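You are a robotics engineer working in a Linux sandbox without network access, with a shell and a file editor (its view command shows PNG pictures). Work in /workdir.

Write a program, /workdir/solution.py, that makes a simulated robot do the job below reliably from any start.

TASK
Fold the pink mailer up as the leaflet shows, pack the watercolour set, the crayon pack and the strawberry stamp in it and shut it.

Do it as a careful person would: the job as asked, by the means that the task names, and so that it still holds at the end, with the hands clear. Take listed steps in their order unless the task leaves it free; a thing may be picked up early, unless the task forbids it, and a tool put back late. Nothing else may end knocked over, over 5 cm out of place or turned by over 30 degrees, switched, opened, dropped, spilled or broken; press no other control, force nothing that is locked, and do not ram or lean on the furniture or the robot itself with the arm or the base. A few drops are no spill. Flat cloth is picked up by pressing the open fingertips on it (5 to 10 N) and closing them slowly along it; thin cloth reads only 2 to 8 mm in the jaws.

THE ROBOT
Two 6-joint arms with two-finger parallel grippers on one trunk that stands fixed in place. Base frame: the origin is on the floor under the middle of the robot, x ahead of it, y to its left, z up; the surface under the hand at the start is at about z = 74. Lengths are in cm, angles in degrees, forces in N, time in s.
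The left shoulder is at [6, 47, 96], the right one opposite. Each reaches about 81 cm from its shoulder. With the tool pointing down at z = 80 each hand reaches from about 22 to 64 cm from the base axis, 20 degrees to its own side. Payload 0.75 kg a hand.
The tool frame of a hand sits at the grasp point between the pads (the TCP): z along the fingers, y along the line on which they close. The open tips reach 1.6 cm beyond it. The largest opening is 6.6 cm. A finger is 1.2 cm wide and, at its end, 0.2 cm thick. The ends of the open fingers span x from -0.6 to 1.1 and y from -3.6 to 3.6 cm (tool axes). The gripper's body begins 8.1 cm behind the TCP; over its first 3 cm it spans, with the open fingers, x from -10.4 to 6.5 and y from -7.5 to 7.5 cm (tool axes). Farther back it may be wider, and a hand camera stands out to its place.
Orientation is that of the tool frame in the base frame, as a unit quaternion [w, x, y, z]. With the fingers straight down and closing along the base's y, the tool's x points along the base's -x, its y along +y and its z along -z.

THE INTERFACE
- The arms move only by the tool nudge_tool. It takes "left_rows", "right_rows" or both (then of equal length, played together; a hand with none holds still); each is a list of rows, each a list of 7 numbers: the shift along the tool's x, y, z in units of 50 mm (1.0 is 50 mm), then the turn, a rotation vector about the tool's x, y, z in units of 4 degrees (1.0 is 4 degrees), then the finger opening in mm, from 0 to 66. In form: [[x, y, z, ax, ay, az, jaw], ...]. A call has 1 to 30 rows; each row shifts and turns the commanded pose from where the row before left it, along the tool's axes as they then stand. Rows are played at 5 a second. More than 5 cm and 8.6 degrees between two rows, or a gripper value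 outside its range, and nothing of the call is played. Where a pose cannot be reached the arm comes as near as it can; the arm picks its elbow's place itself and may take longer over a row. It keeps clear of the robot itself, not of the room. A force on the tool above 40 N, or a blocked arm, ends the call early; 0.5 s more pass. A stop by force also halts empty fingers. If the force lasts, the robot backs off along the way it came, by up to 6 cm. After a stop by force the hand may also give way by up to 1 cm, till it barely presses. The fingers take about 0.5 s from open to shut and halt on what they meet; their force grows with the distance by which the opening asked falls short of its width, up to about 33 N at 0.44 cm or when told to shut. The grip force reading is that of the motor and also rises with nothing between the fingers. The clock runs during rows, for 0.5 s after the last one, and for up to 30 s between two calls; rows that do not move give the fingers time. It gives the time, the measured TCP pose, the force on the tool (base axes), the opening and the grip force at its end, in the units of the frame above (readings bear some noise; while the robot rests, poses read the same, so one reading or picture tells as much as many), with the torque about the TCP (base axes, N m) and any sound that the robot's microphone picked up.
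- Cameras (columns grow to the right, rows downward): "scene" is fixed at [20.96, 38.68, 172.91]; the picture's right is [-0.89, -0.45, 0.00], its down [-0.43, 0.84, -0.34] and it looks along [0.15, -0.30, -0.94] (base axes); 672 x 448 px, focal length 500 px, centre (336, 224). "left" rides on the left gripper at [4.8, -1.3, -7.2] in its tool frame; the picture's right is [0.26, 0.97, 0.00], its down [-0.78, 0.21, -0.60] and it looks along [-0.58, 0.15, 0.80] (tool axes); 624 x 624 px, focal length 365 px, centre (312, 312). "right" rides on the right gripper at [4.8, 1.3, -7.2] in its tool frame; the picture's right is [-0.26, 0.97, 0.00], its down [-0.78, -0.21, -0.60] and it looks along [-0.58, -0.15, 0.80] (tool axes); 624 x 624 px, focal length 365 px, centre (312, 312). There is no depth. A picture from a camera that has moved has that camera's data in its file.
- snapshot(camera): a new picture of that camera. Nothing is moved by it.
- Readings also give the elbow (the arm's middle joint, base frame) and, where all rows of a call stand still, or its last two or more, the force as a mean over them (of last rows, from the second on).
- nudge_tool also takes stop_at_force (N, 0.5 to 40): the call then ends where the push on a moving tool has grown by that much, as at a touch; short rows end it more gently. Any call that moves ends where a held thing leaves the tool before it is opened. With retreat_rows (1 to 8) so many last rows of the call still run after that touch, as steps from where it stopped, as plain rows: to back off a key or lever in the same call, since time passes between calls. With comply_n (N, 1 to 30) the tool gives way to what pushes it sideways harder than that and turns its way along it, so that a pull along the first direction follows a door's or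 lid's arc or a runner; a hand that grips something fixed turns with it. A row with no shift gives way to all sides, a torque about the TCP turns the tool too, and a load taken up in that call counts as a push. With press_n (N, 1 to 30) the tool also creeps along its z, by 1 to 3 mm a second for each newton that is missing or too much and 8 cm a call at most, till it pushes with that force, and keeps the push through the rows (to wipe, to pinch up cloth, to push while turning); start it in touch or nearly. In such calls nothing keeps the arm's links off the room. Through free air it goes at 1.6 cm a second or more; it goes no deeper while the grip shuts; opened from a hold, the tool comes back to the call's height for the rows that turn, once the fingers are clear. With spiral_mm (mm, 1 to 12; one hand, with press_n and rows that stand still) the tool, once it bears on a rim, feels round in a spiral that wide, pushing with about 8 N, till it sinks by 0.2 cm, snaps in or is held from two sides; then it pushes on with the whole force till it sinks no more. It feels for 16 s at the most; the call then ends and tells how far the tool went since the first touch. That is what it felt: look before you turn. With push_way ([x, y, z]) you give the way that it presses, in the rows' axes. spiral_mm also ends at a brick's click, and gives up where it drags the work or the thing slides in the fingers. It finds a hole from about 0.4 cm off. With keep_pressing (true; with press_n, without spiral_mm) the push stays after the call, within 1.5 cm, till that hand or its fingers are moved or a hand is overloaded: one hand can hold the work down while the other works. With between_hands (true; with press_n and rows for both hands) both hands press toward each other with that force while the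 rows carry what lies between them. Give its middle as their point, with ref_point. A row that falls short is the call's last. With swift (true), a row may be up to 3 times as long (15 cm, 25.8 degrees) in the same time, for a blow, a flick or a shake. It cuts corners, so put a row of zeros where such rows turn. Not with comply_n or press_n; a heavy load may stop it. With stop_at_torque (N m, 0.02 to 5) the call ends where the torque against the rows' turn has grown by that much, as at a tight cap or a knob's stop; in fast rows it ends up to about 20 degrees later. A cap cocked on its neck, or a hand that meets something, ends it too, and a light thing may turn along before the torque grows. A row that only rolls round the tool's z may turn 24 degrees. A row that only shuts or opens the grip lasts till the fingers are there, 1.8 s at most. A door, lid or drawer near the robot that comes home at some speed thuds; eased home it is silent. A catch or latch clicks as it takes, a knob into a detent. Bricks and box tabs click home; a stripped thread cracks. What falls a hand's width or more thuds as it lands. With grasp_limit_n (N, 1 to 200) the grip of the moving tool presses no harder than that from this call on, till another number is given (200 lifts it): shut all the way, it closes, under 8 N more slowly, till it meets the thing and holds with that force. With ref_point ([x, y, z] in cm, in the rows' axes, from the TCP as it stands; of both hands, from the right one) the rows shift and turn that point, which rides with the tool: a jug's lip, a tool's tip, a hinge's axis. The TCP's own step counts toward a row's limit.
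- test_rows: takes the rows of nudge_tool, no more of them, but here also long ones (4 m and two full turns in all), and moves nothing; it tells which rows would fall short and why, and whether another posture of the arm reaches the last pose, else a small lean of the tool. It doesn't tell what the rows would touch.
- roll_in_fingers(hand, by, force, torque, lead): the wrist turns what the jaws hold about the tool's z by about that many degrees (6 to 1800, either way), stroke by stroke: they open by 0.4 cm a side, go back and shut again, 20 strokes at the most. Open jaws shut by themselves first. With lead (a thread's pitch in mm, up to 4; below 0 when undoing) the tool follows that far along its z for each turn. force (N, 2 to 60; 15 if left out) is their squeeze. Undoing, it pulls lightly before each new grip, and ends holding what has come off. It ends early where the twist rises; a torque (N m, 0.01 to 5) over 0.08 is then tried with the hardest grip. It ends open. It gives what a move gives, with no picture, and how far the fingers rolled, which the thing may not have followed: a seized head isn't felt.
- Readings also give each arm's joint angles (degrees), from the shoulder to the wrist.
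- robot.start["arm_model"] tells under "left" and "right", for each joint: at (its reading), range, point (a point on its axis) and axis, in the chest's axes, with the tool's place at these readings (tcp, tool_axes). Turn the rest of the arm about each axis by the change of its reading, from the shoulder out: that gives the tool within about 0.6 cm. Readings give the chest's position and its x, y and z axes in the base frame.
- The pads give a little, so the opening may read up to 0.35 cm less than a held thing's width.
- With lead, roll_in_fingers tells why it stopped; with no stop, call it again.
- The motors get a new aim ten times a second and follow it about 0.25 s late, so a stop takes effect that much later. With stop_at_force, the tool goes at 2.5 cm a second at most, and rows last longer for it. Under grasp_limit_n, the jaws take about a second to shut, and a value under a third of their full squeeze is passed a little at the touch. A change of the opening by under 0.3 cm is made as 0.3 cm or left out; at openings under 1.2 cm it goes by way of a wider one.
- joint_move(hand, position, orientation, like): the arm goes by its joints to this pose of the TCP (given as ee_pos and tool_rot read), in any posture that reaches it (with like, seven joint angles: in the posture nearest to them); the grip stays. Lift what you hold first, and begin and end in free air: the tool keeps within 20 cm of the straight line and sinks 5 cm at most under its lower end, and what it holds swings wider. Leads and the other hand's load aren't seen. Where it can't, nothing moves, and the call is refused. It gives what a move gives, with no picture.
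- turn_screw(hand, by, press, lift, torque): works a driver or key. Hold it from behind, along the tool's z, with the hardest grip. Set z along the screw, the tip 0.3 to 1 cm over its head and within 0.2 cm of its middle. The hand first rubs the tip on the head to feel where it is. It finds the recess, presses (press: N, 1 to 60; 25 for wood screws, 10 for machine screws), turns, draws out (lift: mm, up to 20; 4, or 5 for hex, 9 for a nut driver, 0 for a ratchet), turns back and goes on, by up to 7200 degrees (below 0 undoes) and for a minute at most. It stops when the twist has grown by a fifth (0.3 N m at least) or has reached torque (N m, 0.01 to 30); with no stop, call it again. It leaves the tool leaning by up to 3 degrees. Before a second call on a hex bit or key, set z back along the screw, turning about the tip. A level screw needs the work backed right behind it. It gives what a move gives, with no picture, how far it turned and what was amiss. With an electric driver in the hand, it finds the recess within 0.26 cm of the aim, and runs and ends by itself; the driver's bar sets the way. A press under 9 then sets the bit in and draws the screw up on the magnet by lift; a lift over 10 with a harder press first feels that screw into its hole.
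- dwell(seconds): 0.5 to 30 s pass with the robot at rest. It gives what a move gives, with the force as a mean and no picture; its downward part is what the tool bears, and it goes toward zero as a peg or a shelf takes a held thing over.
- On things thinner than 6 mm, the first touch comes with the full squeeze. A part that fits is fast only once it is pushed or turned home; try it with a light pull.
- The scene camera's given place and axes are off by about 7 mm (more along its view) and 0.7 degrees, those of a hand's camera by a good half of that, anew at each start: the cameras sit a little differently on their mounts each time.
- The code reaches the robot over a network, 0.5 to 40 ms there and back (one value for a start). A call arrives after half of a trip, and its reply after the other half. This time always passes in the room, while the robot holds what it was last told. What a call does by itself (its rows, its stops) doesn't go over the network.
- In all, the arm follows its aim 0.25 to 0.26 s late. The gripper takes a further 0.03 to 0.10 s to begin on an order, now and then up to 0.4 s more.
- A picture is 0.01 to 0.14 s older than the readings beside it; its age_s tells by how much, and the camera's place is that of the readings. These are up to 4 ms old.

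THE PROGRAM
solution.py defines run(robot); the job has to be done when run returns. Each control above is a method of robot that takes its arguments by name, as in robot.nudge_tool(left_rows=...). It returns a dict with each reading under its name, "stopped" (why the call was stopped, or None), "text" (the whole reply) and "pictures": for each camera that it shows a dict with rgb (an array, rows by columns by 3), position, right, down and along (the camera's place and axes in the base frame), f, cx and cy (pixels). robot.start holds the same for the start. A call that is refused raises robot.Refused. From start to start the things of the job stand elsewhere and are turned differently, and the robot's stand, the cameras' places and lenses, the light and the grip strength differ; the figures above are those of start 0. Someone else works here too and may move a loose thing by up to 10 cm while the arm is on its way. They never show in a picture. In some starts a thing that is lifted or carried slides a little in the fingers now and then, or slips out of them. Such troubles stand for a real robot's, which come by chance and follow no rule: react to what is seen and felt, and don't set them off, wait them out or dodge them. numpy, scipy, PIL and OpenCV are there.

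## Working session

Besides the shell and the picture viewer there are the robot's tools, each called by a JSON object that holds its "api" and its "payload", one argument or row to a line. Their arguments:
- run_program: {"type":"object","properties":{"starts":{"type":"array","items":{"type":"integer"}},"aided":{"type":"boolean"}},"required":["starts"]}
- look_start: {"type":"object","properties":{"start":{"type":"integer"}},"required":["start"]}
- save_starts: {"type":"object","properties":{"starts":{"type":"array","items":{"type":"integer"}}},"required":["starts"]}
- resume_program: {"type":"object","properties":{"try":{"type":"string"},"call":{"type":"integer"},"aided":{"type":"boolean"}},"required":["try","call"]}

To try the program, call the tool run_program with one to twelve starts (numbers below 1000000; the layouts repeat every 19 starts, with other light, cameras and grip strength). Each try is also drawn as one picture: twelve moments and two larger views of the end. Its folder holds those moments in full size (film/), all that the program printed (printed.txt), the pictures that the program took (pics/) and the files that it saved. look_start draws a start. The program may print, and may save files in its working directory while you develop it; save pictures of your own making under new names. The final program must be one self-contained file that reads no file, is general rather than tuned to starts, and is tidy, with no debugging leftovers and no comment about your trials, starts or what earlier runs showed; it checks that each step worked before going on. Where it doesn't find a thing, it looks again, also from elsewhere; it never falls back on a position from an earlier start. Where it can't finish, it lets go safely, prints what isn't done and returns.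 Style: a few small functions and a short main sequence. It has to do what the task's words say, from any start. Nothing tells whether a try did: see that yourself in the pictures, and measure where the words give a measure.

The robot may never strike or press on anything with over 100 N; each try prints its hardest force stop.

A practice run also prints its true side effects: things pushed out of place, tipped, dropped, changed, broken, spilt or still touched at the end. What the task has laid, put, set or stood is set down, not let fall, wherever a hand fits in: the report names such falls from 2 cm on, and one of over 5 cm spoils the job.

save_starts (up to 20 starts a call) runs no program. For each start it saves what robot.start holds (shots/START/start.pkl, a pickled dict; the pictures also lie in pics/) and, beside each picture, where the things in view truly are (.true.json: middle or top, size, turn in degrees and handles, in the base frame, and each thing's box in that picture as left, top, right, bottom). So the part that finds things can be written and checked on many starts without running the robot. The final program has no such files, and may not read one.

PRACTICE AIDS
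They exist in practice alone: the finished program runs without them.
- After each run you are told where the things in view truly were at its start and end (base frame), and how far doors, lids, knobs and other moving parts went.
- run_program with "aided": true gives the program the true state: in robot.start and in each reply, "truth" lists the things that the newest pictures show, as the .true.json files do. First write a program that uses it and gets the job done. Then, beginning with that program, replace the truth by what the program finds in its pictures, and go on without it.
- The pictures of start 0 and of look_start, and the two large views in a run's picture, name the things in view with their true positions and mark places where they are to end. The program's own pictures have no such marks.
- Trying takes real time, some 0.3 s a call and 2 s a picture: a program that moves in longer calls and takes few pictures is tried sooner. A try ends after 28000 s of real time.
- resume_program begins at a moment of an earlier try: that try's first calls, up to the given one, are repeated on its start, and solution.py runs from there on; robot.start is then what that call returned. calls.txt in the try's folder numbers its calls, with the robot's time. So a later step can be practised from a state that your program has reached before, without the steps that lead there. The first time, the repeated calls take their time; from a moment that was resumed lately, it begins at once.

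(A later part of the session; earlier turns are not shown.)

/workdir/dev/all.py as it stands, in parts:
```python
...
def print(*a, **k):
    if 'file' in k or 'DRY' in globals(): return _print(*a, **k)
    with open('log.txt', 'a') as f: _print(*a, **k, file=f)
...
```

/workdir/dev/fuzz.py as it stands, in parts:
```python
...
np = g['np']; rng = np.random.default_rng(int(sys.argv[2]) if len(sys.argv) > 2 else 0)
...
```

```bash
cd /workdir && grep -v '^  aligned' runs/085_start12/log.txt | awk '/^== 15/,0' | cut -c1-150 | head -40; grep -E '^(\[low|\[seated|  SOUND|\[ears)' runs/085_start{0,8,9,12}/log.txt | cut -c5-150; grep -h STOP runs/085_start{13,3,4,12}/log.txt | grep -v held | cut -c1-40,95-160 | head
```

```text
== 15 strawberry stamp from call 383
find strawberry stamp [ 59.  -23.3  76.7] 80 0.59
[look] #393 t=1039 x=32.6(!33.1) y=-0.7 yaw=26 e=0.95
find strawberry stamp [ 58.7 -23.7  76.7] 10 0.6
[look] #403 t=1060 x=32.5(!33.1) y=-0.7 yaw=25 e=0.95
find strawberry stamp [ 58.7 -23.7  76.7] 80 0.66
[look] #413 t=1081 x=32.6(!33.1) y=-0.6 yaw=26 e=0.95
find strawberry stamp [ 58.3 -23.7  76.7] 10 0.58
[look] #423 t=1101 x=32.5(!33.1) y=-0.8 yaw=26 e=0.93
find strawberry stamp [ 58.7 -23.7  76.7] 80 0.63
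[look] #433 t=1122 x=32.5(!33.1) y=-0.8 yaw=26 e=0.93
find strawberry stamp [ 58.  -24.   76.7] 40 0.6
[look] #443 t=1144 x=32.6(!33.1) y=-0.7 yaw=26 e=0.93
find strawberry stamp [ 58.3 -24.   76.7] 60 0.59
[look] #453 t=1165 x=32.6(!33.1) y=-0.7 yaw=26 e=0.95
find strawberry stamp [ 58.3 -24.   76.7] 10 0.59
[look] #463 t=1186 x=32.5(!33.1) y=-0.7 yaw=26 e=0.94
FAILED Trouble("the strawberry stamp can't be packed") ['steps:1513', 'pack:1235'] 463
[failed] #464 x=33.1 y=-0.5 yaw=26 lid=4
/085_start0/log.txt:[low] #234 x=35.4 y=11.5 yaw=-5 front=89 back=88 lid=5 Lfe=88 Lbe=83 Lw=-3 Rfe=90 Rbe=90 Ro=89 Rt=98 Ri=54
/085_start0/log.txt:  SOUND 237 heard: click, click
/085_start0/log.txt:[seated] #238 x=35.5 y=11.6 yaw=-6 front=89 back=88 lid=5 Lfe=92 Lbe=86 Lw=-3 Rfe=90 Rbe=90 Ro=90 Rt=82 Ri=98
/085_start0/log.txt:[ears] #270 x=41.6 y=0.8 yaw=15 lid=5 Lfe=88 Lbe=80 Lw=-3 Lt=15 Li=5
/085_start0/log.txt:[low] #285 x=41.6 y=0.8 yaw=15 lid=5 Lfe=90 Lbe=90 Lo=90 Lt=99 Li=57
/085_start0/log.txt:  SOUND 288 heard: click, click
/085_start0/log.txt:[seated] #289 x=41.6 y=0.9 yaw=15 lid=5 Lfe=90 Lbe=90 Lo=90 Lt=83 Li=97
/085_start8/log.txt:[low] #232 x=36.0 y=11.5 yaw=-5 front=85 back=87 lid=6 Lfe=85 Lbe=85 Rfe=90 Rbe=90 Ro=90 Rt=92 Ri=60
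/085_start8/log.txt:  SOUND 235 heard: click, click
/085_start8/log.txt:[seated] #236 x=36.0 y=11.5 yaw=-5 front=85 back=87 lid=6 Lfe=85 Lbe=85 Rfe=90 Rbe=90 Ro=90 Rt=81 Ri=99
/085_start8/log.txt:[ears] #268 x=41.7 y=0.2 yaw=15 lid=5 Lfe=86 Lbe=82 Li=17
/085_start8/log.txt:[low] #283 x=41.7 y=0.2 yaw=15 lid=6 Lfe=90 Lbe=90 Lo=89 Lt=98 Li=52
/085_start8/log.txt:  SOUND 286 heard: click, click
/085_start8/log.txt:[seated] #287 x=41.6 y=0.3 yaw=15 lid=6 Lfe=90 Lbe=90 Lo=90 Lt=84 Li=97
/085_start9/log.txt:[low] #224 x=35.6 y=11.4 yaw=-5 front=86 back=88 lid=5 Lfe=86 Lbe=87 Rfe=90 Rbe=90 Ro=90 Rt=99 Ri=53
/085_start9/log.txt:  SOUND 227 heard: click, click
/085_start9/log.txt:[seated] #228 x=35.7 y=11.2 yaw=-6 front=87 back=88 lid=5 Lfe=84 Lbe=84 Rfe=90 Rbe=90 Ro=90 Rt=84 Ri=96
/085_start9/log.txt:[ears] #260 x=41.1 y=0.4 yaw=15 lid=5 Lfe=86 Lbe=82 Lt=4 Li=15
/085_start9/log.txt:[low] #275 x=41.1 y=0.4 yaw=15 lid=6 Lfe=90 Lbe=90 Lo=89 Lt=98 Li=56
/085_start9/log.txt:  SOUND 278 heard: click, click
/085_start9/log.txt:[seated] #279 x=41.1 y=0.4 yaw=15 lid=5 Lfe=90 Lbe=90 Lo=90 Lt=82 Li=99
/085_start12/log.txt:[low] #232 x=36.1 y=11.9 yaw=-5 front=85 back=88 lid=4 Lfe=89 Lbe=85 Rfe=90 Rbe=90 Ro=90 Rt=96 Ri=57
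/085_start12/log.txt:  SOUND 235 heard: click, click
/085_start12/log.txt:[seated] #236 x=36.2 y=12.0 yaw=-5 front=85 back=88 lid=4 Lfe=90 Lbe=87 Rfe=90 Rbe=90 Ro=90 Rt=83 Ri=98
/085_start12/log.txt:[ears] #296 x=41.9 y=1.2 yaw=16 lid=5 Lfe=87 Lbe=81 Li=22
/085_start12/log.txt:[low] #311 x=41.9 y=1.2 yaw=16 lid=4 Lfe=90 Lbe=90 Lo=89 Lt=98 Li=55
/085_start12/log.txt:  SOUND 314 heard: click, click
/085_start12/log.txt:[seated] #315 x=41.8 y=1.4 yaw=16 lid=5 Lfe=90 Lbe=90 Lo=90 Lt=84 Li=97
STOP stopped in row 13 (left hand): the g [-2.3  0.   4.4] [ 1.9 -1.3  0.6]
STOP stopped in row 13 (left hand): the g [-1.3 -0.3  2.2] [ 1.3 -0.4  0.9]
STOP stopped in row 12 (right hand): then [0.1 1.  2.8] [5.4 6.9 0.9]
STOP stopped in row 2 (right hand): the g [-1.4  0.3  1.3] [ 7.8 14.5  3.8]
STOP stopped in row 13 (left hand): the g [ 0.8 -0.6  2.2] [2.8 0.2 1.9]
STOP stopped in row 11 (right hand): then [0.2 2.4 1.9] [3.1 2.1 0.5]
STOP stopped in row 2 (right hand): the g [ 1.9  0.1 -1. ] [-1.2 -2.7  2. ]
STOP stopped in row 13 (left hand): the g [ 0.4 -0.7 -2.3] [ 1.7 -0.1  0.4]
STOP stopped in row 12 (right hand): then [ 2.6  1.5 -0.2] [ 6.   8.1 -1.2]
STOP stopped in row 11 (right hand): then [-0.9  2.4  1.5] [3.8 4.3 0.6]
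```

```bash
cd /workdir && grep -n -i 'plate' dev/dry.py | head; sed -n 1,60p dev/fuzz.py | cut -c1-200; python3 - <<'E'
import json,glob
import numpy as np
for s in range(19):
    fs=glob.glob(f'shots/{s}/**/*.true.json',recursive=True); T={}
    for f in fs:
        d=json.load(open(f)); d=d if isinstance(d,list) else d.get('things',d)
        for t in d: T[t['name']]=t
    print(s,*[f"{n[:5]} {np.round(T[n]['centre'][:2])} {T[n]['yaw']:.0f} r={np.hypot(T[n]['centre'][0]-6,T[n]['centre'][1]+47):.0f} |" for n in ('watercolour set','crayon pack','strawberry stamp') if n in T])
E
```

```text
26:                    if c < (LIM + 1.5 if k[1] in ('plate', 'other hand') or g['TIPS'] else LIM - 0.7 if k[0] == 'finger' else LIM): d = notes.setdefault((tag, arm.name[0]), {}); d[k] = min(c, d.get(k, 9))
"""dry runs with the mailer anywhere within tolerance and random joint offsets: lists what can't be reached"""
import sys, os, io, contextlib, traceback, collections
os.makedirs('/tmp/dry', exist_ok=True); os.chdir('/tmp/dry')
g = {'__name__': 'sol', 'DRY': True}
exec(compile(open('/workdir/solution.py').read(), 'solution.py', 'exec'), g)
np = g['np']; rng = np.random.default_rng(int(sys.argv[2]) if len(sys.argv) > 2 else 0)
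class Fake:
    start = {}; Refused = Exception
    def __getattr__(self, n): return lambda **k: {}
worst = {}; STAGE = ['']
def play(self, tracks, **o):
    fr = [f for f in traceback.extract_stack() if f.filename == 'solution.py' and f.name not in ('move', 'approach', 'park', 'run', 'steps', 'fold', 'take_hold', 'let_go', 'bring')][-2:]
    tag = STAGE[0] + ' ' + '/'.join(f'{f.name}:{f.lineno}' for f in fr)
    for arm, track in tracks.items():
        Q = np.array([t[0] for t in track]); d = np.minimum(Q - g['JOINT_LOW'], g['JOINT_HIGH'] - Q)
        j = int(d.min(0).argmin()); key = (tag, arm.name, j + 1); worst[key] = min(worst.get(key, 99), d.min())
        q, jaw, arm.push = track[-1]; arm.aim = arm.read = q; arm.jaw = jaw; arm.width = jaw / 10 or 4.98
    self.reply = {'text': '', 'stopped': None}
g["Rig"].align = lambda s: None; g["Rig"].play = play; g['Rig'].update = lambda s, r: None
for n in ('truth', 'relook', 'checkpoint', 'where', 'check', 'report', '_save'): g[n] = lambda *a, **k: None
LOOK = {}
def look(rig, m, *creases):
    for c in creases:
        if LOOK.get(c): m.state[c] = LOOK[c].pop(0)
g['look'] = look; g.update(g.get('DRY_STUBS', {}))
_bring = g['bring']
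def bring(rig, m, goal):
    was = [m.state[k] for k in g['PLACE']]; _bring(rig, m, goal)
    if was != [m.state[k] for k in g['PLACE']] or rng.random() < 0.2: m.state.update(zip(g['PLACE'], np.array(goal) + np.clip(rng.normal(0, 1, 3), -0.99, 0.99) * g['TOLERANCE']))
g['bring'] = bring
def pr(*a, **k):
    if a and a[0] == '==': STAGE[0] = str(a[1])
g['print'] = pr
fails = collections.defaultdict(list)
def failed(rig, e):
    tb = [f for f in traceback.extract_tb(e.__traceback__) if f.name not in ('move', 'approach', 'reach', 'fold', 'take_hold', '<listcomp>', '<dictcomp>', 'bring')]
    fails[STAGE[0] + ' ' + '/'.join(f'{f.name}:{f.lineno}' for f in tb)].append((str(e)[4:], np.round([rig.m.state[k] for k in g['PLACE']], 1).tolist()))
    raise Skip
class Skip(Exception): pass
g['failed'] = failed
N = int(sys.argv[1]) if len(sys.argv) > 1 else 10
for i in range(N):
    rig, m = g['restore'](Fake(), '/workdir/runs/017_start5/ck_ready.pkl'); g['park'](rig, *rig.arms)
    for a in rig.arms: a.offset = rng.normal(0, 1, 6) * (0.8, 0.5, 0.5, 2.5, 1.5, 2.5)
    LOOK.update({k: list(v) for k, v in g['DRY_LOOK'].items()})
    try: g['steps'](rig, m)
    except Skip: pass
    except g['Trouble'] as e:
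        with contextlib.suppress(Skip): failed(rig, e)
for k, v in fails.items(): print('FAIL', k, len(v), v[:2])
for k, v in worst.items():
    if v < 2.5: print('tight', k, round(v, 1))
0 water [ 45. -26.] 64 r=45 | crayo [ 53. -29.] 69 r=51 | straw [ 37. -22.] 71 r=40 |
1 water [ 57. -30.] 93 r=54 | crayo [ 66. -29.] 98 r=62 | straw [ 48. -30.] 100 r=45 |
2 water [ 50. -27.] -75 r=48 | crayo [ 42. -30.] -70 r=40 | straw [ 58. -24.] -68 r=57 |
3 water [ 42. -35.] 47 r=38 | crayo [ 49. -41.] 52 r=43 | straw [ 36. -29.] 54 r=35 |
4 water [ 39. -34.] -1 r=35 | crayo [ 39. -43.] 4 r=33 | straw [ 39. -26.] 6 r=39 |
5 water [ 52. -29.] -86 r=50 | crayo [ 44. -30.] -81 r=41 | straw [ 61. -28.] -79 r=58 |
6 water [ 38. -31.] -177 r=35 | crayo [ 37. -23.] -172 r=39 | straw [ 39. -40.] -170 r=33 |
7 water [ 41. -25.] -81 r=41 | crayo [ 32. -26.] -76 r=33 | straw [ 49. -23.] -74 r=49 |
8 water [ 36. -31.] 138 r=34 | crayo [ 42. -24.] 143 r=42 | straw [ 31. -38.] 145 r=26 |
9 water [ 45. -32.] -29 r=42 | crayo [ 41. -40.] -24 r=36 | straw [ 49. -24.] -22 r=49 |
10 water [ 45. -33.] 161 r=41 | crayo [ 47. -24.] 166 r=47 | straw [ 42. -41.] 168 r=37 |
11 water [ 42. -29.] 112 r=41 | crayo [ 51. -26.] 117 r=49 | straw [ 34. -33.] 119 r=32 |
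12 water [ 51. -25.] -76 r=50 | crayo [ 43. -28.] -71 r=41 | straw [ 60. -23.] -69 r=59 |
13 water [ 32. -34.] -101 r=29 | crayo [ 23. -32.] -96 r=23 | straw [ 41. -35.] -94 r=37 |
14 water [ 39. -29.] -90 r=38 | crayo [ 30. -30.] -85 r=30 | straw [ 48. -29.] -83 r=46 |
15 water [ 44. -28.] -104 r=42 | crayo [ 35. -26.] -99 r=36 | straw [ 52. -30.] -97 r=49 |
16 water [ 36. -27.] -94 r=36 | crayo [ 27. -26.] -89 r=29 | straw [ 44. -27.] -87 r=43 |
17 water [ 40. -30.] 59 r=38 | crayo [ 48. -34.] 64 r=43 | straw [ 32. -26.] 66 r=34 |
18 water [ 42. -26.] -67 r=42 | crayo [ 34. -30.] -62 r=33 | straw [ 50. -22.] -60 r=51 |
```

```bash
cd /workdir && grep -rn -i 'plate' dev/*.py | grep -v '^dev/all' | cut -c1-220 | head; cat dev/dry.py | cut -c1-220 | head -60; grep -v '^  aligned' runs/076_start1/log.txt | awk '/^== 14/,/^== 15/' | cut -c1-150
```

```text
dev/clear.py:27:        out[part, 'plate'] = np.hypot(np.maximum(P[:, 0] - 17.8, 0), np.maximum(np.maximum(P[:, 2] - 86.5, 80 - P[:, 2]), 0)).min()
dev/dry.py:26:                    if c < (LIM + 1.5 if k[1] in ('plate', 'other hand') or g['TIPS'] else LIM - 0.7 if k[0] == 'finger' else LIM): d = notes.setdefault((tag, arm.name[0]), {}); d[k] = min(c, d.get(k, 9))
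dev/search.py:24:            c = c + 1.0 if k[0] == 'finger' else c - 1 if k[1] in ('plate', 'other hand') else c
"""kinematic dry run of solution.py: catches unreachable poses, typos and tight clearances"""
import sys, os, io, contextlib, traceback
os.makedirs('/tmp/dry', exist_ok=True); os.chdir('/tmp/dry')
g = {'__name__': 'sol', 'DRY': True}
exec(compile(open('/workdir/solution.py').read(), 'solution.py', 'exec'), g)
exec(open('/workdir/dev/clear.py').read(), g)
np = g['np']; LIM = float(sys.argv[1]) if len(sys.argv) > 1 else 1.2
class Fake:
    start = {}; Refused = Exception
    def __getattr__(self, n): return lambda **k: {}
margins = g['MARGINS'] = []; notes = g['NOTES'] = {}
def play(self, tracks, carrying=False, **o):
    where = [f for f in traceback.extract_stack() if f.filename == 'solution.py' and f.name not in ('move', 'approach', 'park', 'run', 'steps', 'fold', 'take_hold', 'let_go', 'bring')][-2:]
    tag = g['STAGE'][0] + ' ' + '/'.join(f'{f.name}:{f.lineno}' for f in where)
    n = max(len(t) for t in tracks.values()); g['TIPS'] = traceback.extract_stack()[-2].name != 'move'; tag += ' SWEEP' * g['TIPS']
    for i in range(n):
        for arm, track in tracks.items():
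            q, jaw, arm.push = track[min(i, len(track) - 1)]
            arm.aim = arm.read = q; arm.jaw = jaw; arm.width = jaw / 10 or g.get("DRY_WIDTH", 4.98)
            d = np.minimum(q - g['JOINT_LOW'], g['JOINT_HIGH'] - q); margins.append((round(d.min()), tag, arm.name, int(d.argmin()) + 1, q.round(0)))
        if LIM > 0 and (i % 2 == 0 or i == n - 1 or g['TIPS']):
            for arm in tracks:
                other = self.left if arm is self.right else self.right
                O = np.vstack(list(g['hand_points'](other, other.aim, other.jaw).values()))
                for k, c in g['clearances'](self, self.m, arm, arm.aim, arm.jaw, O).items():
                    if c < (LIM + 1.5 if k[1] in ('plate', 'other hand') or g['TIPS'] else LIM - 0.7 if k[0] == 'finger' else LIM): d = notes.setdefault((tag, arm.name[0]), {}); d[k] = min(c, d.get(k, 9))
    self.reply = {'text': '', 'stopped': None}
    return True
g["Rig"].align = lambda s: None; g["Rig"].play = play; g['Rig'].update = lambda s, r: None
for n in ('truth', 'relook', 'checkpoint', 'where', 'look', 'check', 'report'): g[n] = lambda *a, **k: None
def look(rig, m, *creases):
    for c in creases:
        if c in LOOK: m.state[c] = LOOK[c].pop(0) if LOOK[c] else m.state[c]
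LOOK = g.get('DRY_LOOK', {}); g['look'] = look
g.update(g.get('DRY_STUBS', {}))
buf = io.StringIO(); g['STAGE'] = ['']
def pr(*a, **k):
    if a and a[0] == '==': g['STAGE'][0] = str(a[1])
    print(*a, **k)
g['print'] = pr
try:
    with contextlib.redirect_stdout(buf): g['run'](Fake())
    print('dry ok; least margin', min(margins, key=lambda x: x[0]) if margins else None)
except Exception:
    print(''.join(l for l in traceback.format_exc().splitlines(True)[-12:] if '^^' not in l and '~~' not in l))
for (tag, a), d in notes.items(): print(tag, a, '; '.join(f"{k[0]}-{k[1] if isinstance(k[1], str) else k[1][0] + ' ' + 'LR'[k[1][1] < 0]} {c:.1f}" for k, c in d.items()))
== 14 crayon pack from call 310
find crayon pack [ 65.7 -28.7  76.6] 100 0.66
find crayon pack [ 57.3 -27.7  76.6] 100 0.66
inspect [ 57.33 -28.17  76.6 ] 99 1.02
  (around) r miss [-0.1  0.2 -0. ] 1deg F [-3. -2.  5.] w 6.6
width 5.3
in hand [0.   0.25 0.  ] 0.1 0.35 5.3
  (down) r miss [0.1 0.  0.4] 0deg F [0. 1. 9.] w 5.3
[left] #335 x=32.4 y=-1.0 yaw=25 front=89 back=89 lid=3 Lfe=90 Lo=90 Lt=95 Li=85 Ro=90 Rt=93 Ri=86
    watercolour set [-0.2  1.1  1.1] -1.0 0
    crayon pack [-0.5 -5.4  1.1] -1.0 0
    strawberry stamp [  1.5 -34.1   1.8] 75.0 0
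== 15 strawberry stamp from call 337
```

View /workdir/runs/085_start13/pics/005_scene.png

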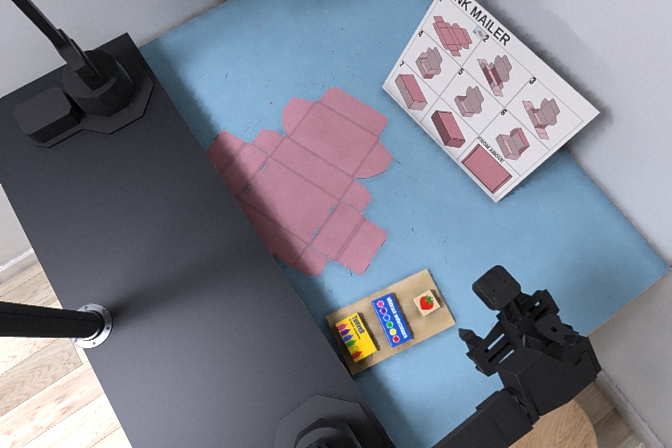

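```bash
cd /workdir; ls; wc -l src/*.py; cat src/a_head.py src/b_arm.py
```

```text
__pycache__
build.sh
dev
go.sh
last.sh
pics
runs
shots
solution.py
src
start0
sum.sh
   73 src/a_head.py
  231 src/b_arm.py
  327 src/c_vision.py
   92 src/d_setup.py
  312 src/e_fold.py
  200 src/f_pack.py
   69 src/g_shut.py
   68 src/h_main.py
 1372 total
"""Fold the pink mailer, pack the three things from the board in it and shut it.

Lengths are in cm and angles in degrees. The mailer's frame has its origin on the table under the middle of the
bottom panel, u (first axis) toward the lid, v to the left and w up.
"""
import re
from contextlib import suppress
from typing import NamedTuple

import cv2
import numpy as np
from scipy.ndimage import map_coordinates
from scipy.optimize import least_squares
from scipy.spatial.transform import Rotation

X, Y, Z = np.eye(3)
SIDE = {"left": 1, "right": -1}
TABLE = 74.0


class Trouble(Exception):
    """A step did not work."""


def vec(*values):
    return np.array(values, float)


def unit(v):
    return np.asarray(v, float) / np.linalg.norm(v)


def sin(angle):
    return np.sin(np.radians(angle))


def cos(angle):
    return np.cos(np.radians(angle))


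def wrap(angle, period=360.0):
    return (angle + period / 2) % period - period / 2


def rot(axis, angle):
    """Rotation matrix about a unit axis."""
    x, y, z = axis
    k = np.array([[0, -z, y], [z, 0, -x], [-y, x, 0]])
    return np.eye(3) + sin(angle) * k + (1 - cos(angle)) * k @ k


def from_rotvec(v):
    return Rotation.from_rotvec(v, degrees=True).as_matrix()


def to_rotvec(matrix):
    return Rotation.from_matrix(matrix).as_rotvec(degrees=True)


def axes(z, y):
    """Tool axes with the fingers along z, closing as nearly along y as possible."""
    z = unit(z)
    y = unit(y - z * np.dot(y, z))
    return np.column_stack([np.cross(y, z), y, z])


def leaning(heading, lean):
    """The direction of fingers that lean this far from straight down, the tips leading toward `heading`."""
    return vec(cos(heading) * sin(lean), sin(heading) * sin(lean), -cos(lean))


def level(heading):
    return vec(cos(heading), sin(heading), 0)

# ---------------------------------------------------------------- arms

UPPER_ARM, ELBOW_BEND, FOREARM, WRIST_TO_TCP = 30.59, 11.23, 30.0, 19.98
WRIST_AXES = np.array([[0, 0, 1], [0, 1, 0], [-1, 0, 0.0]])
JOINT_LOW, JOINT_HIGH = vec(-60, -60, 20, -170, 8, -171), vec(120, 68, 160, 170, 122, 171)
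STIFFNESS = vec(135, 135, 165, 40, 70, 40)  # of the joints, N m per radian
OPEN, SHUT = 66.0, 0.0
HAND_OUTLINE = np.array([(x, y * s, -8.1) for x, y in ((6.5, 3), (2.3, 7.5), (-2.3, 7.5), (-10.4, 2.6)) for s in (1, -1)])
PARKED = vec(-3, 0, 101, 24, 83, -102)  # joint readings with the hand out of the way, its camera toward the mailer
CHEST = 17.8  # x of the robot's front


def forward(side, q):
    """TCP position and tool axes at these six joint angles."""
    turn = rot(Z, -side * q[0])
    p = vec(6, 47 * side, 96) + turn @ rot(Y, q[1] + ELBOW_BEND) @ Z * UPPER_ARM
    turn = turn @ rot(Y, q[1] + q[2] - 90)
    p = p + turn[:, 0] * FOREARM
    turn = turn @ rot(X, -side * q[3]) @ rot(Y, q[4]) @ rot(X, -side * q[5])
    return p + turn[:, 0] * WRIST_TO_TCP, turn @ WRIST_AXES


def inverse(side, p, tool):
    """Joint angles for a TCP pose, or None where it is out of reach."""
    w = p - tool[:, 2] * WRIST_TO_TCP - vec(6, 47 * side, 96)
    d = np.linalg.norm(w)
    if not 10 < d < UPPER_ARM + FOREARM - 0.01:
        return None
    heading = np.degrees(np.arctan2(w[1], w[0]))
    shoulder = np.degrees(np.arctan2(np.hypot(w[0], w[1]), w[2])
                          - np.arccos((d * d + UPPER_ARM ** 2 - FOREARM ** 2) / (2 * d * UPPER_ARM)))
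    elbow = 180 - np.degrees(np.arccos((UPPER_ARM ** 2 + FOREARM ** 2 - d * d) / (2 * UPPER_ARM * FOREARM)))
    m = (rot(Z, heading) @ rot(Y, shoulder + elbow - 90)).T @ tool @ WRIST_AXES.T
    roll, pitch, spin = np.degrees([np.arctan2(m[1, 0], -m[2, 0]), np.arccos(np.clip(m[0, 0], -1, 1)),
                                    np.arctan2(m[0, 1], m[0, 2])])
    return vec(-side * heading, shoulder - ELBOW_BEND, elbow + ELBOW_BEND, -side * roll, pitch, -side * spin)


def lag(side, q, way):
    """How far each joint stays behind its command, by weight and by friction, having last moved that way."""
    p, tool = forward(side, q)
    reach = np.linalg.norm((p - 14 * tool[:, 2])[:2] - (6, 47 * side))
    return vec(0.18, 0.0245 * reach, 0.55, 0.15, 0.25, 0.2) * way - vec(0, 0.031 * reach, 0.3, 0, 0, 0)


def wind_up(side, q, push):
    """How far each joint's command has to lead for the fingertips to push with this force."""
    poses = [forward(side, q + step) for step in np.vstack([np.zeros(6), np.eye(6)])]
    tips = np.array([p + 1.6 * tool[:, 2] for p, tool in poses])
    return np.degrees(np.degrees((tips[1:] - tips[0]) / 100) @ push / STIFFNESS)


class Pose(NamedTuple):
    """A TCP position, tool axes, an opening in mm, and the force that the hand is to exert there."""
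    p: np.ndarray
    tool: np.ndarray
    jaw: float
    push: np.ndarray = np.zeros(3)

    def shifted(self, way):
        return self._replace(p=self.p + way, push=np.zeros(3))

    def backed(self, distance):
        return self.shifted(-distance * self.tool[:, 2])

    def toward(self, other, share):
        p, jaw, push = (self[i] + (other[i] - self[i]) * share for i in (0, 2, 3))
        return Pose(p, self.tool @ from_rotvec(to_rotvec(self.tool.T @ other.tool) * share), jaw, push)

    def rows_to(self, other, step):
        return 1 + int(max(np.linalg.norm(other.p - self.p) / step, abs(other.jaw - self.jaw) / 16,
                           np.linalg.norm(to_rotvec(self.tool.T @ other.tool)) / 4,
                           np.linalg.norm((other.push - self.push) * (1, 1, 0.3))))


class Arm:
    """One arm: its calibration, where it is meant to be and what it was last told."""

    def __init__(self, name, reading):
        self.name, self.side = name, SIDE[name]
        self.offset = np.zeros(6)  # true joint angles minus read ones
        self.mount = np.zeros(6)  # shift and turn of the camera on its mount
        self.sag = np.zeros(3)  # commanded place minus the one reached, apart from friction
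        self.jaw = OPEN
        self.update(reading)
        self.restart()

    def restart(self):
        """Carry on from where the arm stands."""
        self.aim = self.drive = self.read.copy()
        self.push = np.zeros(3)
        self.trail = np.zeros(6)  # -1 to 1: the way each joint last moved
        self.told = forward(self.side, self.read + lag(self.side, self.read, 0))

    def update(self, reading):
        self.read = np.delete(reading[self.name + "_joint angles"], 2)
        self.width = reading[self.name + "_grip_width"]
        self.force = np.array(reading[self.name + "_force"])

    def pose(self):
        """Where the TCP truly is."""
        return forward(self.side, self.read + self.offset)

    def goal(self):
        """Where the TCP is meant to be."""
        return Pose(*forward(self.side, self.aim + self.offset), self.jaw, self.push)

    def parked(self):
        return np.allclose(self.aim, PARKED, atol=3)

    def learn(self):
        self.sag = np.clip(self.sag + self.goal()[0] - self.pose()[0], -1, 1)

    def joints(self, p, tool):
        """The joint readings at which the TCP truly has this pose, or None."""
        q = inverse(self.side, p, tool)
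        if q is None:
            return None
        q = q - self.offset
        return q if np.all((q > JOINT_LOW) & (q < JOINT_HIGH)) else None

    def at_ease(self, pose):
        """Whether the hand takes this pose well within its reach and clear of the robot's front."""
        q, wrist = self.joints(pose.p, pose.tool), pose.backed(WRIST_TO_TCP).p - (6, 47 * self.side, 96)
        return (q is not None and abs(q[5]) < 160 and np.linalg.norm(wrist) < 56.5
                and (pose.p + HAND_OUTLINE @ pose.tool.T)[:, 0].min() > CHEST + 1)

    def row(self, q, jaw, push):
        """The row that takes the arm on to the joint readings q, with its friction made up for."""
        p, tool = forward(self.side, q)
        drive = inverse(self.side, p + self.sag, tool)
        drive = q if drive is None or np.abs(drive - q).max() > 20 else drive
        drive = drive + wind_up(self.side, q, push) if push.any() else drive
        self.trail = np.clip(self.trail + (drive - self.drive) / 0.25, -1, 1)
        self.aim, self.drive, self.jaw, self.push = q, drive, jaw, push
        p, tool = forward(self.side, drive + lag(self.side, drive, self.trail))
        p0, tool0 = self.told
        shift, swing = p - p0, to_rotvec(tool0.T @ tool)
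        share = 1 / max(1, np.linalg.norm(shift) / 4.9, np.linalg.norm(swing) / 8.4)
        self.told = p0 + shift * share, tool0 @ from_rotvec(swing * share)
        return [float(x) for x in (*tool0.T @ shift * share / 5, *swing * share / 4, jaw)]

    def reach(self, p, tool):
        q = self.joints(p, tool)
        if q is None:
            raise Trouble(f"the {self.name} hand can't reach {np.round(p, 1)}")
        return q

    def sweep(self, q, jaw):
        """Joint readings and openings, row by row, on the way to q by the joints."""
        poses = [forward(self.side, self.aim + (q - self.aim) * t) for t in np.linspace(0, 1, 13)]
        n = 12 * max(max(np.linalg.norm(b[0] - a[0]) / 2.8, np.linalg.norm(to_rotvec(a[1].T @ b[1])) / 6.0)
                     for a, b in zip(poses, poses[1:]))
        return [(self.aim + (q - self.aim) * t, jaw, np.zeros(3)) for t in np.linspace(0, 1, int(n) + 2)[1:]]


class Rig:
    """The robot with both arms and the scene camera's calibration."""

    def __init__(self, robot):
        self.robot = robot
        self.left, self.right = self.arms = [Arm(name, robot.start) for name in SIDE]
        self.scene_mount = np.zeros(6)
        self.clicks = 0  # heard so far
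        self.align()

    def other(self, arm):
        return self.right if arm is self.left else self.left

    def play(self, tracks, **options):
        """Play {arm: track} together. Card that gives way in the jaws ends a call too; then the rest is played anew."""
        n, done = max(len(track) for track in tracks.values()), 0
        tracks = {arm: track + track[-1:] * (n - len(track)) for arm, track in tracks.items()}
        while done < n:
            rows = {f"{arm.name}_rows": [arm.row(*step) for step in track[done:done + 30]] for arm, track in tracks.items()}
            self.update(self.robot.nudge_tool(**rows, **options))
            stop = self.reply["stopped"] or ("out of reach" in self.reply["text"] and "a hand fell short")
            if not stop:
                done += 30
                continue
            print("STOP", stop[:90], self.left.force, self.right.force)  #DEV
            tracks = {arm: tracks.get(arm) or [(arm.aim, arm.jaw, arm.push)] * n for arm in self.arms}
            self.align()
            if "held thing" not in stop:
                raise Trouble(stop)
            done += max(int(re.search(r"row (\d+)", stop)[1]) - 1, 1)

    def update(self, reply):
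        self.reply = reply
        self.clicks += reply["text"].count("click")
        for arm in self.arms:
            arm.update(reply)

    def move(self, paths, step=1.0, **options):
        """Take each arm of {arm: poses} along straight lines through its poses, all in step."""
        tracks, last = {arm: [] for arm in paths}, {arm: arm.goal() for arm in paths}
        for stage in zip(*paths.values()):
            n = max(last[arm].rows_to(pose, step) for arm, pose in zip(paths, stage))
            for arm, pose in zip(paths, stage):
                between = [last[arm].toward(pose, share) for share in np.arange(1, n + 1) / n]
                tracks[arm] += [(arm.reach(p, tool), jaw, push) for p, tool, jaw, push in between]
                last[arm] = pose
        for arm, track in tracks.items():
            if np.abs(np.diff([arm.aim] + [row[0] for row in track], axis=0)).max() > 40:
                raise Trouble(f"the {arm.name} wrist would have to flip")
        self.play(tracks, **options)

    def approach(self, paths, step=1.5):
        """Go by the joints to the first pose and on through the others, in free air; learn where the hands rest."""
        for arm in paths:
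            arm.sag = np.zeros(3)
        self.play({arm: arm.sweep(arm.reach(*poses[0][:2]), poses[0].jaw) for arm, poses in paths.items()})
        self.move({arm: poses[1:] for arm, poses in paths.items()}, step)
        for arm in paths:
            arm.learn()

    def wait(self, seconds):
        self.update(self.robot.dwell(seconds=seconds))

    def align(self):
        """Name the hands' present poses outright, so that later rows add to a command that is known."""
        for arm in self.arms:
            arm.restart()
        for arm in self.arms:
            p, tool = arm.told
            with suppress(self.robot.Refused):
                self.update(self.robot.joint_move(
                    hand=arm.name, position=p.tolist(), like=np.insert(arm.read, 2, 0).tolist(),
                    orientation=np.roll(Rotation.from_matrix(tool).as_quat(), 1).tolist()))
                print("  aligned", arm.name, (forward(arm.side, arm.read)[0] - forward(arm.side, arm.aim)[0]).round(1), self.reply["time_s"], self.reply["stopped"])  #DEV
```

```bash
cd /workdir; cat src/e_fold.py
```

```text
# ---------------------------------------------------------------- holding and moving the mailer

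CLEAR_OF_LID = -1.5  # u at which an upright hand's camera misses the lid
FRICTION = 0.55  # of card on the table
TOLERANCE = (1.3, 1.3, 4.5)  # of the mailer's place


def take_hold(rig, arm, free, contact, step):
    """Bring a hand through poses in free air and on into touch, unless it's there already."""
    if np.linalg.norm(contact[-1].p - arm.goal().p) > 1.5:
        back_off(rig, arm)
        rig.approach({arm: free})
        rig.move({arm: contact}, step)


def hold(rig, arm, mailer, spot, lean=45, jaw=20):
    """Press the mailer on the table at (u, v), the hand leaning out to its own side."""
    pose = mailer.touch((*spot, CARD), leaning(-90 * arm.side, lean), X * arm.side, jaw, 0, -10 * Z)
    take_hold(rig, arm, [*way_out(arm, pose)[::-1], pose.shifted(Z)], [pose.shifted(0), pose], 0.5)


def hold_bottom(rig, arm, mailer):
    hold(rig, arm, mailer, (-0.6, -4.5 + 2 * arm.side), 32, 52)


def hold_ears(rig, arm, mailer):
    """Lay the fingers across the two ears of this side and draw them down, so that front and back wall stand upright."""
    def across(height, jaw, load=0):
        return mailer.touch((0, (8.6 - load / 25) * arm.side, height), leaning(-93 * arm.side, 72), X * arm.side, jaw, 0, -load * Z)

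    take_hold(rig, arm, [across(13, OPEN).backed(5), across(8, OPEN)],
              [across(6.8, OPEN), across(6.5, OPEN, 3), across(6.2, 48, 5), across(5.8, 32, 8), across(5.3, 22, 10)], 0.3)


def bear_down(rig, arm, mailer, load=10):
    """Lay the fingers across a side wall and press on it."""
    def across(height, push=0):
        return mailer.touch((-2.5, 8.5 * arm.side, height), leaning(-90 * arm.side, 60), X * arm.side, 20, 0, -push * Z)

    take_hold(rig, arm, [across(10).backed(8), across(7.5)], [across(6.3), across(6, load), across(6, load)], 0.7)


def astride(mailer, height, jaw, load=0):
    """The right hand's pose with the fingers on both sides of the right wall, the camera toward the lid."""
    return mailer.touch((CLEAR_OF_LID, -10.45, height), -Z, -Y, jaw, 0, -load * Z)


def grip_wall(rig, mailer):
    """Take the finished right wall in the right hand and hold the mailer down by it."""
    above = astride(mailer, 10, 40)
    take_hold(rig, rig.right, [above.shifted(vec(-4, -6, 4)), above],
              [astride(mailer, 4.5, 40), *[astride(mailer, 4.5, SHUT)] * 3, astride(mailer, 4.5, SHUT, 10)], 1)


def carry(rig, mailer, goal):
    """Slide the mailer to (x, y, yaw) by its right wall."""
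    let_go(rig, rig.left)
    grip_wall(rig, mailer)
    rig.move({rig.right: [astride(mailer, 4.5, SHUT, 3)]})
    mailer.state.update(zip(PLACE, goal))
    rig.move({rig.right: [astride(mailer, 4.5, SHUT, load) for load in (3, 10)]})


def slide(rig, mailer, goal, load=7):
    """Slide the mailer to (x, y, yaw) with both hands' fingertips, each on the first spot that it can follow."""
    def dragging(arm, spot):
        frames = (mailer.but(dict(zip(PLACE, place))).frame() for place in places)
        points = np.array([origin + turn @ vec(spot[0], spot[1] * arm.side, CARD - TABLE) for origin, turn in frames])
        headings = np.degrees(np.arctan2(points[:, 1] - 47 * arm.side, points[:, 0] - 30))
        return [Mailer(0, 0, 0).touch(point, leaning(heading, 42), level(heading + 90), 12, 0,
                                      load * (FRICTION * way / max(np.linalg.norm(way), 0.1) - Z))
                for point, heading, way in zip(points, headings, np.gradient(points, axis=0))]

    spots = [(1, 15)] if mailer.state["back"] > 15 else [(9, 14), (2, 16), (12, 7), (21, 7), (-3, 22)]
    places = np.linspace([mailer.state[name] for name in PLACE], goal, 7)
    paths = {arm: max((dragging(arm, spot) for spot in spots), key=lambda path: all(map(arm.at_ease, path)))
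             for arm in rig.arms}
    back_off(rig, *rig.arms)
    rig.approach({arm: [*way_out(arm, path[0])[::-1], path[0].shifted(Z)] for arm, path in paths.items()})
    rig.move({arm: [path[0].shifted(0), path[0]._replace(push=-load * Z)] for arm, path in paths.items()}, 0.5)
    rig.move(paths)
    where(rig, mailer, "slid")  #DEV
    mailer.state.update(zip(PLACE, goal))
    let_go(rig, *rig.arms)


def bring(rig, mailer, goal):
    """See to it that the mailer lies at (x, y, yaw)."""
    for _ in range(5):
        if np.all(np.abs(np.subtract([mailer.state[name] for name in PLACE], goal)) < TOLERANCE):
            return
        (slide if "front" in mailer.loose else carry)(rig, mailer, goal)
        look(rig, mailer)
    raise Trouble("the mailer doesn't slide into place")


# ---------------------------------------------------------------- folding

class Lever:
    """Poses in which the trailing finger of an open hand pries up a panel by its edge."""

    def __init__(self, mailer, name, edge, aside=0, finger=1):
        _, hinge, axis, _ = PANELS[name]
        self.mailer, self.out, self.finger = mailer, np.cross(Z, axis), finger
        self.start = max(mailer.state[name], 0)
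        self.radius = (vec(*edge, 0) - hinge) @ self.out
        self.hinge = vec(*edge, 0) - self.radius * self.out
        self.fingers = rot(self.out, aside) @ (-cos(8) * Z - sin(8) * self.out)

    def at(self, angle, below=0.0, squeeze=0.0, down=0.0, off=0.0):
        """With the edge at this angle, the fingertip lower than it and `off` farther out, squeezing along the panel."""
        way, normal = cos(angle) * self.out + sin(angle) * Z, cos(angle) * Z - sin(angle) * self.out
        point = self.hinge + self.radius * way + below * self.fingers + off * self.out
        lift = 2 * normal if squeeze and not down else 0
        return self.mailer.touch(point, self.fingers, self.out * self.finger, OPEN, self.finger, lift - squeeze * way - down * Z)

    def pry(self, rig, arm, end):
        """Take up the edge and raise it. Off the table only the friction of a hard squeeze can do that."""
        start = self.start if self.start > 6 else 0
        below, held = min(self.radius * sin(start), 1.5), rig.other(arm).goal()
        down, squeeze = (4, 8) if below < 0.6 else (0, 5)
        rig.approach({arm: [self.at(start, -12, off=-3), self.at(start, -3, off=-0.5),
                            self.at(start, min(below, self.radius * sin(start) - 1.2), off=1)]})
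        stroke = [self.at(start, below, 0, down, 0.7), self.at(start, below, squeeze, down)] + [
            self.at(angle, below, np.interp(angle, (45, 80), (squeeze, 1))) for angle in np.linspace(start, end, 13)[1:]]
        rig.move({arm: stroke, rig.other(arm): [held._replace(push=held.push * Z - pose.push * (0.25, 0.25, 0))
                                                for pose in stroke]}, 0.4)
        rig.wait(2)

    def leave(self, rig, arm, angle):
        """Let the panel spring back from this angle and go up."""
        rig.move({arm: [self.at(0.8 * angle, 1), self.at(0.5 * angle, 1, off=1), self.at(0.5 * angle, -3, off=0.5),
                        self.at(0.5 * angle, -10, off=-3)]})


def pry_wing(rig, arm, mailer):
    """Pry the left wing up, to serve as a handle for the lid and the back wall."""
    lever = Lever(mailer, ("wing", 1), (20.5, 15.53))
    end = 40 if lever.start < 8 else 85
    hold(rig, rig.right, mailer, (19.5, -7.5))
    lever.pry(rig, arm, end)
    lever.leave(rig, arm, end)


def swing_back_wall(rig, arm, mailer, angle=148):
    """Take the left wing and swing the lid with the back wall up to this angle."""
    start, wing, lid = mailer.state["back"], max(mailer.state["wing", 1], 14), mailer.state["lid"]

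    def grip(back, jaw=SHUT, lead=0, bend=0):
        left = np.interp(back, (start, start + 55), (1, 0))
        swung = mailer.but({"back": back, "lid": lid * left, ("wing", 1): wing * left + bend})
        pose = swung.pinch(("wing", 1), (22, 14), -Y, Z, jaw)
        return pose._replace(tool=rot(mailer.frame()[1][:, 1], lead) @ pose.tool)

    hold(rig, rig.right, mailer, (4.5, -19))
    rig.approach({arm: [grip(start, 40).backed(10), grip(start, 40).backed(4)]})
    rig.move({arm: [grip(start, 40), *[grip(start)] * 3]})
    rig.move({arm: [grip(back, SHUT, -8) for back in np.linspace(start, angle, 20)[1:]]}, 0.8)
    rig.wait(6)
    rest, wing = 0.55 * angle, wing * (angle < 120)
    rig.move({arm: [grip(back) for back in np.linspace(angle, rest + 20, 6)]})
    if not wing:  # the handle isn't needed any more: bend it flat again, out of the side flap's way
        rig.move({arm: [grip(rest + 20, bend=bend) for bend in (-14, -28)]})
        rig.wait(2)
    rig.move({arm: [grip(rest), grip(rest, 45), grip(rest, 45).backed(8)]})
    mailer.state.update({"back": rest, "lid": 4, ("wing", 1): 16 if wing else 4})


def start_back_wall(rig, arm, mailer):
    swing_back_wall(rig, arm, mailer, 105)


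def pry_front_wall(rig, arm, mailer):
    lever = Lever(mailer, "front", (-13.3, -3.5))
    end = 40 if lever.start < 8 else 85
    hold(rig, rig.right, mailer, (2, -6.5))
    lever.pry(rig, arm, end)
    lever.leave(rig, arm, end)


def push_front_wall(rig, arm, mailer):
    """Push the front wall so far over that it stays upright."""
    lever = Lever(mailer, "front", (-13.3, -2.3), 21)
    hold(rig, rig.right, mailer, (2.5, -9.5))
    lever.pry(rig, arm, 137)
    rig.wait(4)
    rig.move({arm: [lever.at(angle, 1.5) for angle in (120, 100, 80, 65)] + [lever.at(65, -7)]})
    mailer.state.update({"front": 84, ("front ear", 1): -9, ("front ear", -1): -9})


def turn_ear(rig, arm, mailer, wall, angle=148):
    """Push an ear round its crease with one finger of the open hand, well past square."""
    ear, end = (wall + " ear", arm.side), 1 if wall == "back" else -1

    def push(turned, off=0.4):
        state = {ear: turned, wall: np.interp(turned, (0, 90), (mailer.state[wall], 90))}
        turn, shift = mailer.but({**dict.fromkeys(PLACE, 0), **state}).placements()[ear]
        point = shift + turn @ vec(8.8 * end, 14.8 * arm.side, -off) - TABLE * Z
        heading = arm.side * np.interp(turned, (-20, 0, 40, 140), (-78, -92, -92, -84 + 8 * end))
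        lean = 42 if wall == "back" else np.interp(turned, (-20, 60), (22, 42))
        return mailer.touch(point, leaning(heading, lean), level(heading - 90), OPEN, -arm.side * end)

    start, off = (0, 3) if wall == "back" else (-20, 3.5)  # pushing the front wall over bends its ears outward
    if mailer.state[ear] > 45:
        start, off = 35, 1.5
    rig.approach({arm: [push(start, off).backed(10), push(start, off)]})
    rig.move({arm: [push(turned) for turned in np.linspace(start, angle, 13)]}, 0.8)
    rig.wait(4)
    rig.move({arm: [push(turned) for turned in np.linspace(angle, 70, 6)] + [push(70).backed(10)]})
    mailer.state[ear] = 82


def turn_ears(rig, arm, mailer):
    hold_bottom(rig, rig.other(arm), mailer)
    for wall in ("front", "back"):
        if mailer.state[wall + " ear", arm.side] < EAR_IN:
            turn_ear(rig, arm, mailer, wall)


def push_ears(rig, arm, mailer):
    """Nudge both ears of a side in with the open hand, lest they stand over the side flap."""
    def beside(v, w=3.4):
        return mailer.touch((-0.2, v * arm.side, w), leaning(0, 13), X * arm.side, 60)

    rig.approach({arm: [beside(18, 11), beside(14.5)]})
    rig.move({arm: [beside(9.4), beside(9.4), beside(13), beside(18, 11)]}, 0.7)


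def hold_for_flap(rig, arm, mailer):
    if arm is rig.right:
        hold_bottom(rig, rig.left, mailer)
    else:
        grip_wall(rig, mailer)


def kink_flap(rig, arm, mailer):
    """Pry up the inner wall at the end of a side flap, so that its edge stays off the table."""
    lever = Lever(mailer, ("inner", arm.side), (-1, 24.87 * arm.side), 0, arm.side)
    hold_for_flap(rig, arm, mailer)
    lever.pry(rig, arm, 55)
    lever.leave(rig, arm, 55)
    mailer.state["inner", arm.side] = 20


def lift_flap(rig, arm, mailer):
    """Slip the lower finger of the open hand under a side flap and stand it up."""
    def under(angle, radius=11.5):
        point = -1, arm.side * (HALF_WIDTH + radius * cos(angle)), 0.25 + radius * sin(angle)
        return mailer.touch(point, leaning(-90 * arm.side, np.interp(angle, (0, 40), (44, 55))), Y, OPEN, arm.side)

    hold_for_flap(rig, arm, mailer)
    if arm is rig.left:  # holding these ears down may have spread them
        push_ears(rig, arm, mailer)
        truth(rig, "ears", None)  #DEV
    rig.approach({arm: [under(30, 21), under(5, 15.2)]})
    rig.move({arm: [under(0, 14.6), under(0, 12.6)]}, 0.5)
    rig.move({arm: [under(angle) for angle in range(10, 91, 10)]}, 0.7)
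    rig.wait(2)
    rig.move({arm: [under(80), under(60), under(40, 14), under(40, 22)]})
    mailer.state["outer", arm.side] = 36


def seat_tabs(rig, arm, pose):
    """Squeeze a rolled wall, then draw it down through a light grip. Tells whether its tabs clicked."""
    before = rig.clicks
    for squeeze in (6, 8, 10):
        rig.move({arm: [pose(9.8, 1.7, 0, 13), *[pose(10.45, 1.7, 0, SHUT)] * 3]}, 0.3)
        truth(rig, "squeezed", arm); where(rig, rig.m, "", arm)  #DEV
        with suppress(Trouble):
            rig.move({arm: [pose(10.45, 1.7, 0, SHUT)] * 2 + [pose(10.45, 0.7, 0, SHUT)._replace(push=-2 * squeeze * Z)] * 3},
                     0.2, grasp_limit_n=squeeze)
        truth(rig, "seated", arm); where(rig, rig.m, "", arm)  #DEV
        rig.move({arm: [pose(9.7, 0.7, 0, 15)] * 2}, grasp_limit_n=200)
        if rig.clicks > before:
            return True
    return False


def roll_side(rig, arm, mailer):
    """One finger rolls the inner wall over the ears and pushes its foot home; the other keeps the outer wall upright."""
    s = arm.side

    def pose(v, w, lean, jaw):  # v and w are those of the leading fingertip
        return mailer.touch((CLEAR_OF_LID, v * s, w), leaning(-90 * s, lean), -Y, jaw, s)

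    def poses(*path):
        return [pose(*point) for point in path]

    if arm is rig.right:
        hold_ears(rig, rig.left, mailer)
    else:
        grip_wall(rig, mailer)
    if mailer.state["top", s] > 30:  # it has been rolled and has sprung back
        rig.approach({arm: poses((20, 15, 45, 66), (14, 9.6, 45, 66))})
        rig.move({arm: poses((8.6, 8.6, 40, 66))}, 0.5)
    else:
        rig.approach({arm: poses((26, 15, 16, 30), (25.5, 5, 16, 30))})
        rig.move({arm: poses((22.5, 5.2, 16, 40), (19.5, 7, 19, 55), (16.5, 8.6, 22, 66))}, 0.8)
        rig.move({arm: poses((13, 9.6, 26, 66), (10.3, 9.7, 26, 66), (8.8, 9.2, 24, 60))}, 0.5)
    mailer.state.update({("outer", s): 52, ("top", s): 55, ("inner", s): 57})
    rig.move({arm: poses((7.8, 8, 20, 50), (7.6, 6.6, 15, 42), (7.7, 5.2, 10, 37), (7.8, 4, 5, 35), (7.4, 1.3, 0, 38))}, 0.5)
    truth(rig, "low", arm); where(rig, mailer, "", arm)  #DEV
    clicked = seat_tabs(rig, arm, pose)
    rig.move({arm: poses((7.3, 1.6, 3, 42), (7.3, 3.6, 10, 46), (6.8, 6, 22, 58), (7, 8.8, 26, 66), (9, 12, 26, 66))}, 0.7)
    if clicked:
        locked = {"front": 88, "back": 88, **{(name, s): 90 for name in ("outer", "top", "inner", "front ear", "back ear")}}
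        mailer.state.update({**locked, ("tabs", s): 2})
        mailer.loose = [name for name in mailer.loose if name not in locked]
        bear_down(rig, arm, mailer, 14)
    back_off(rig, arm)
```

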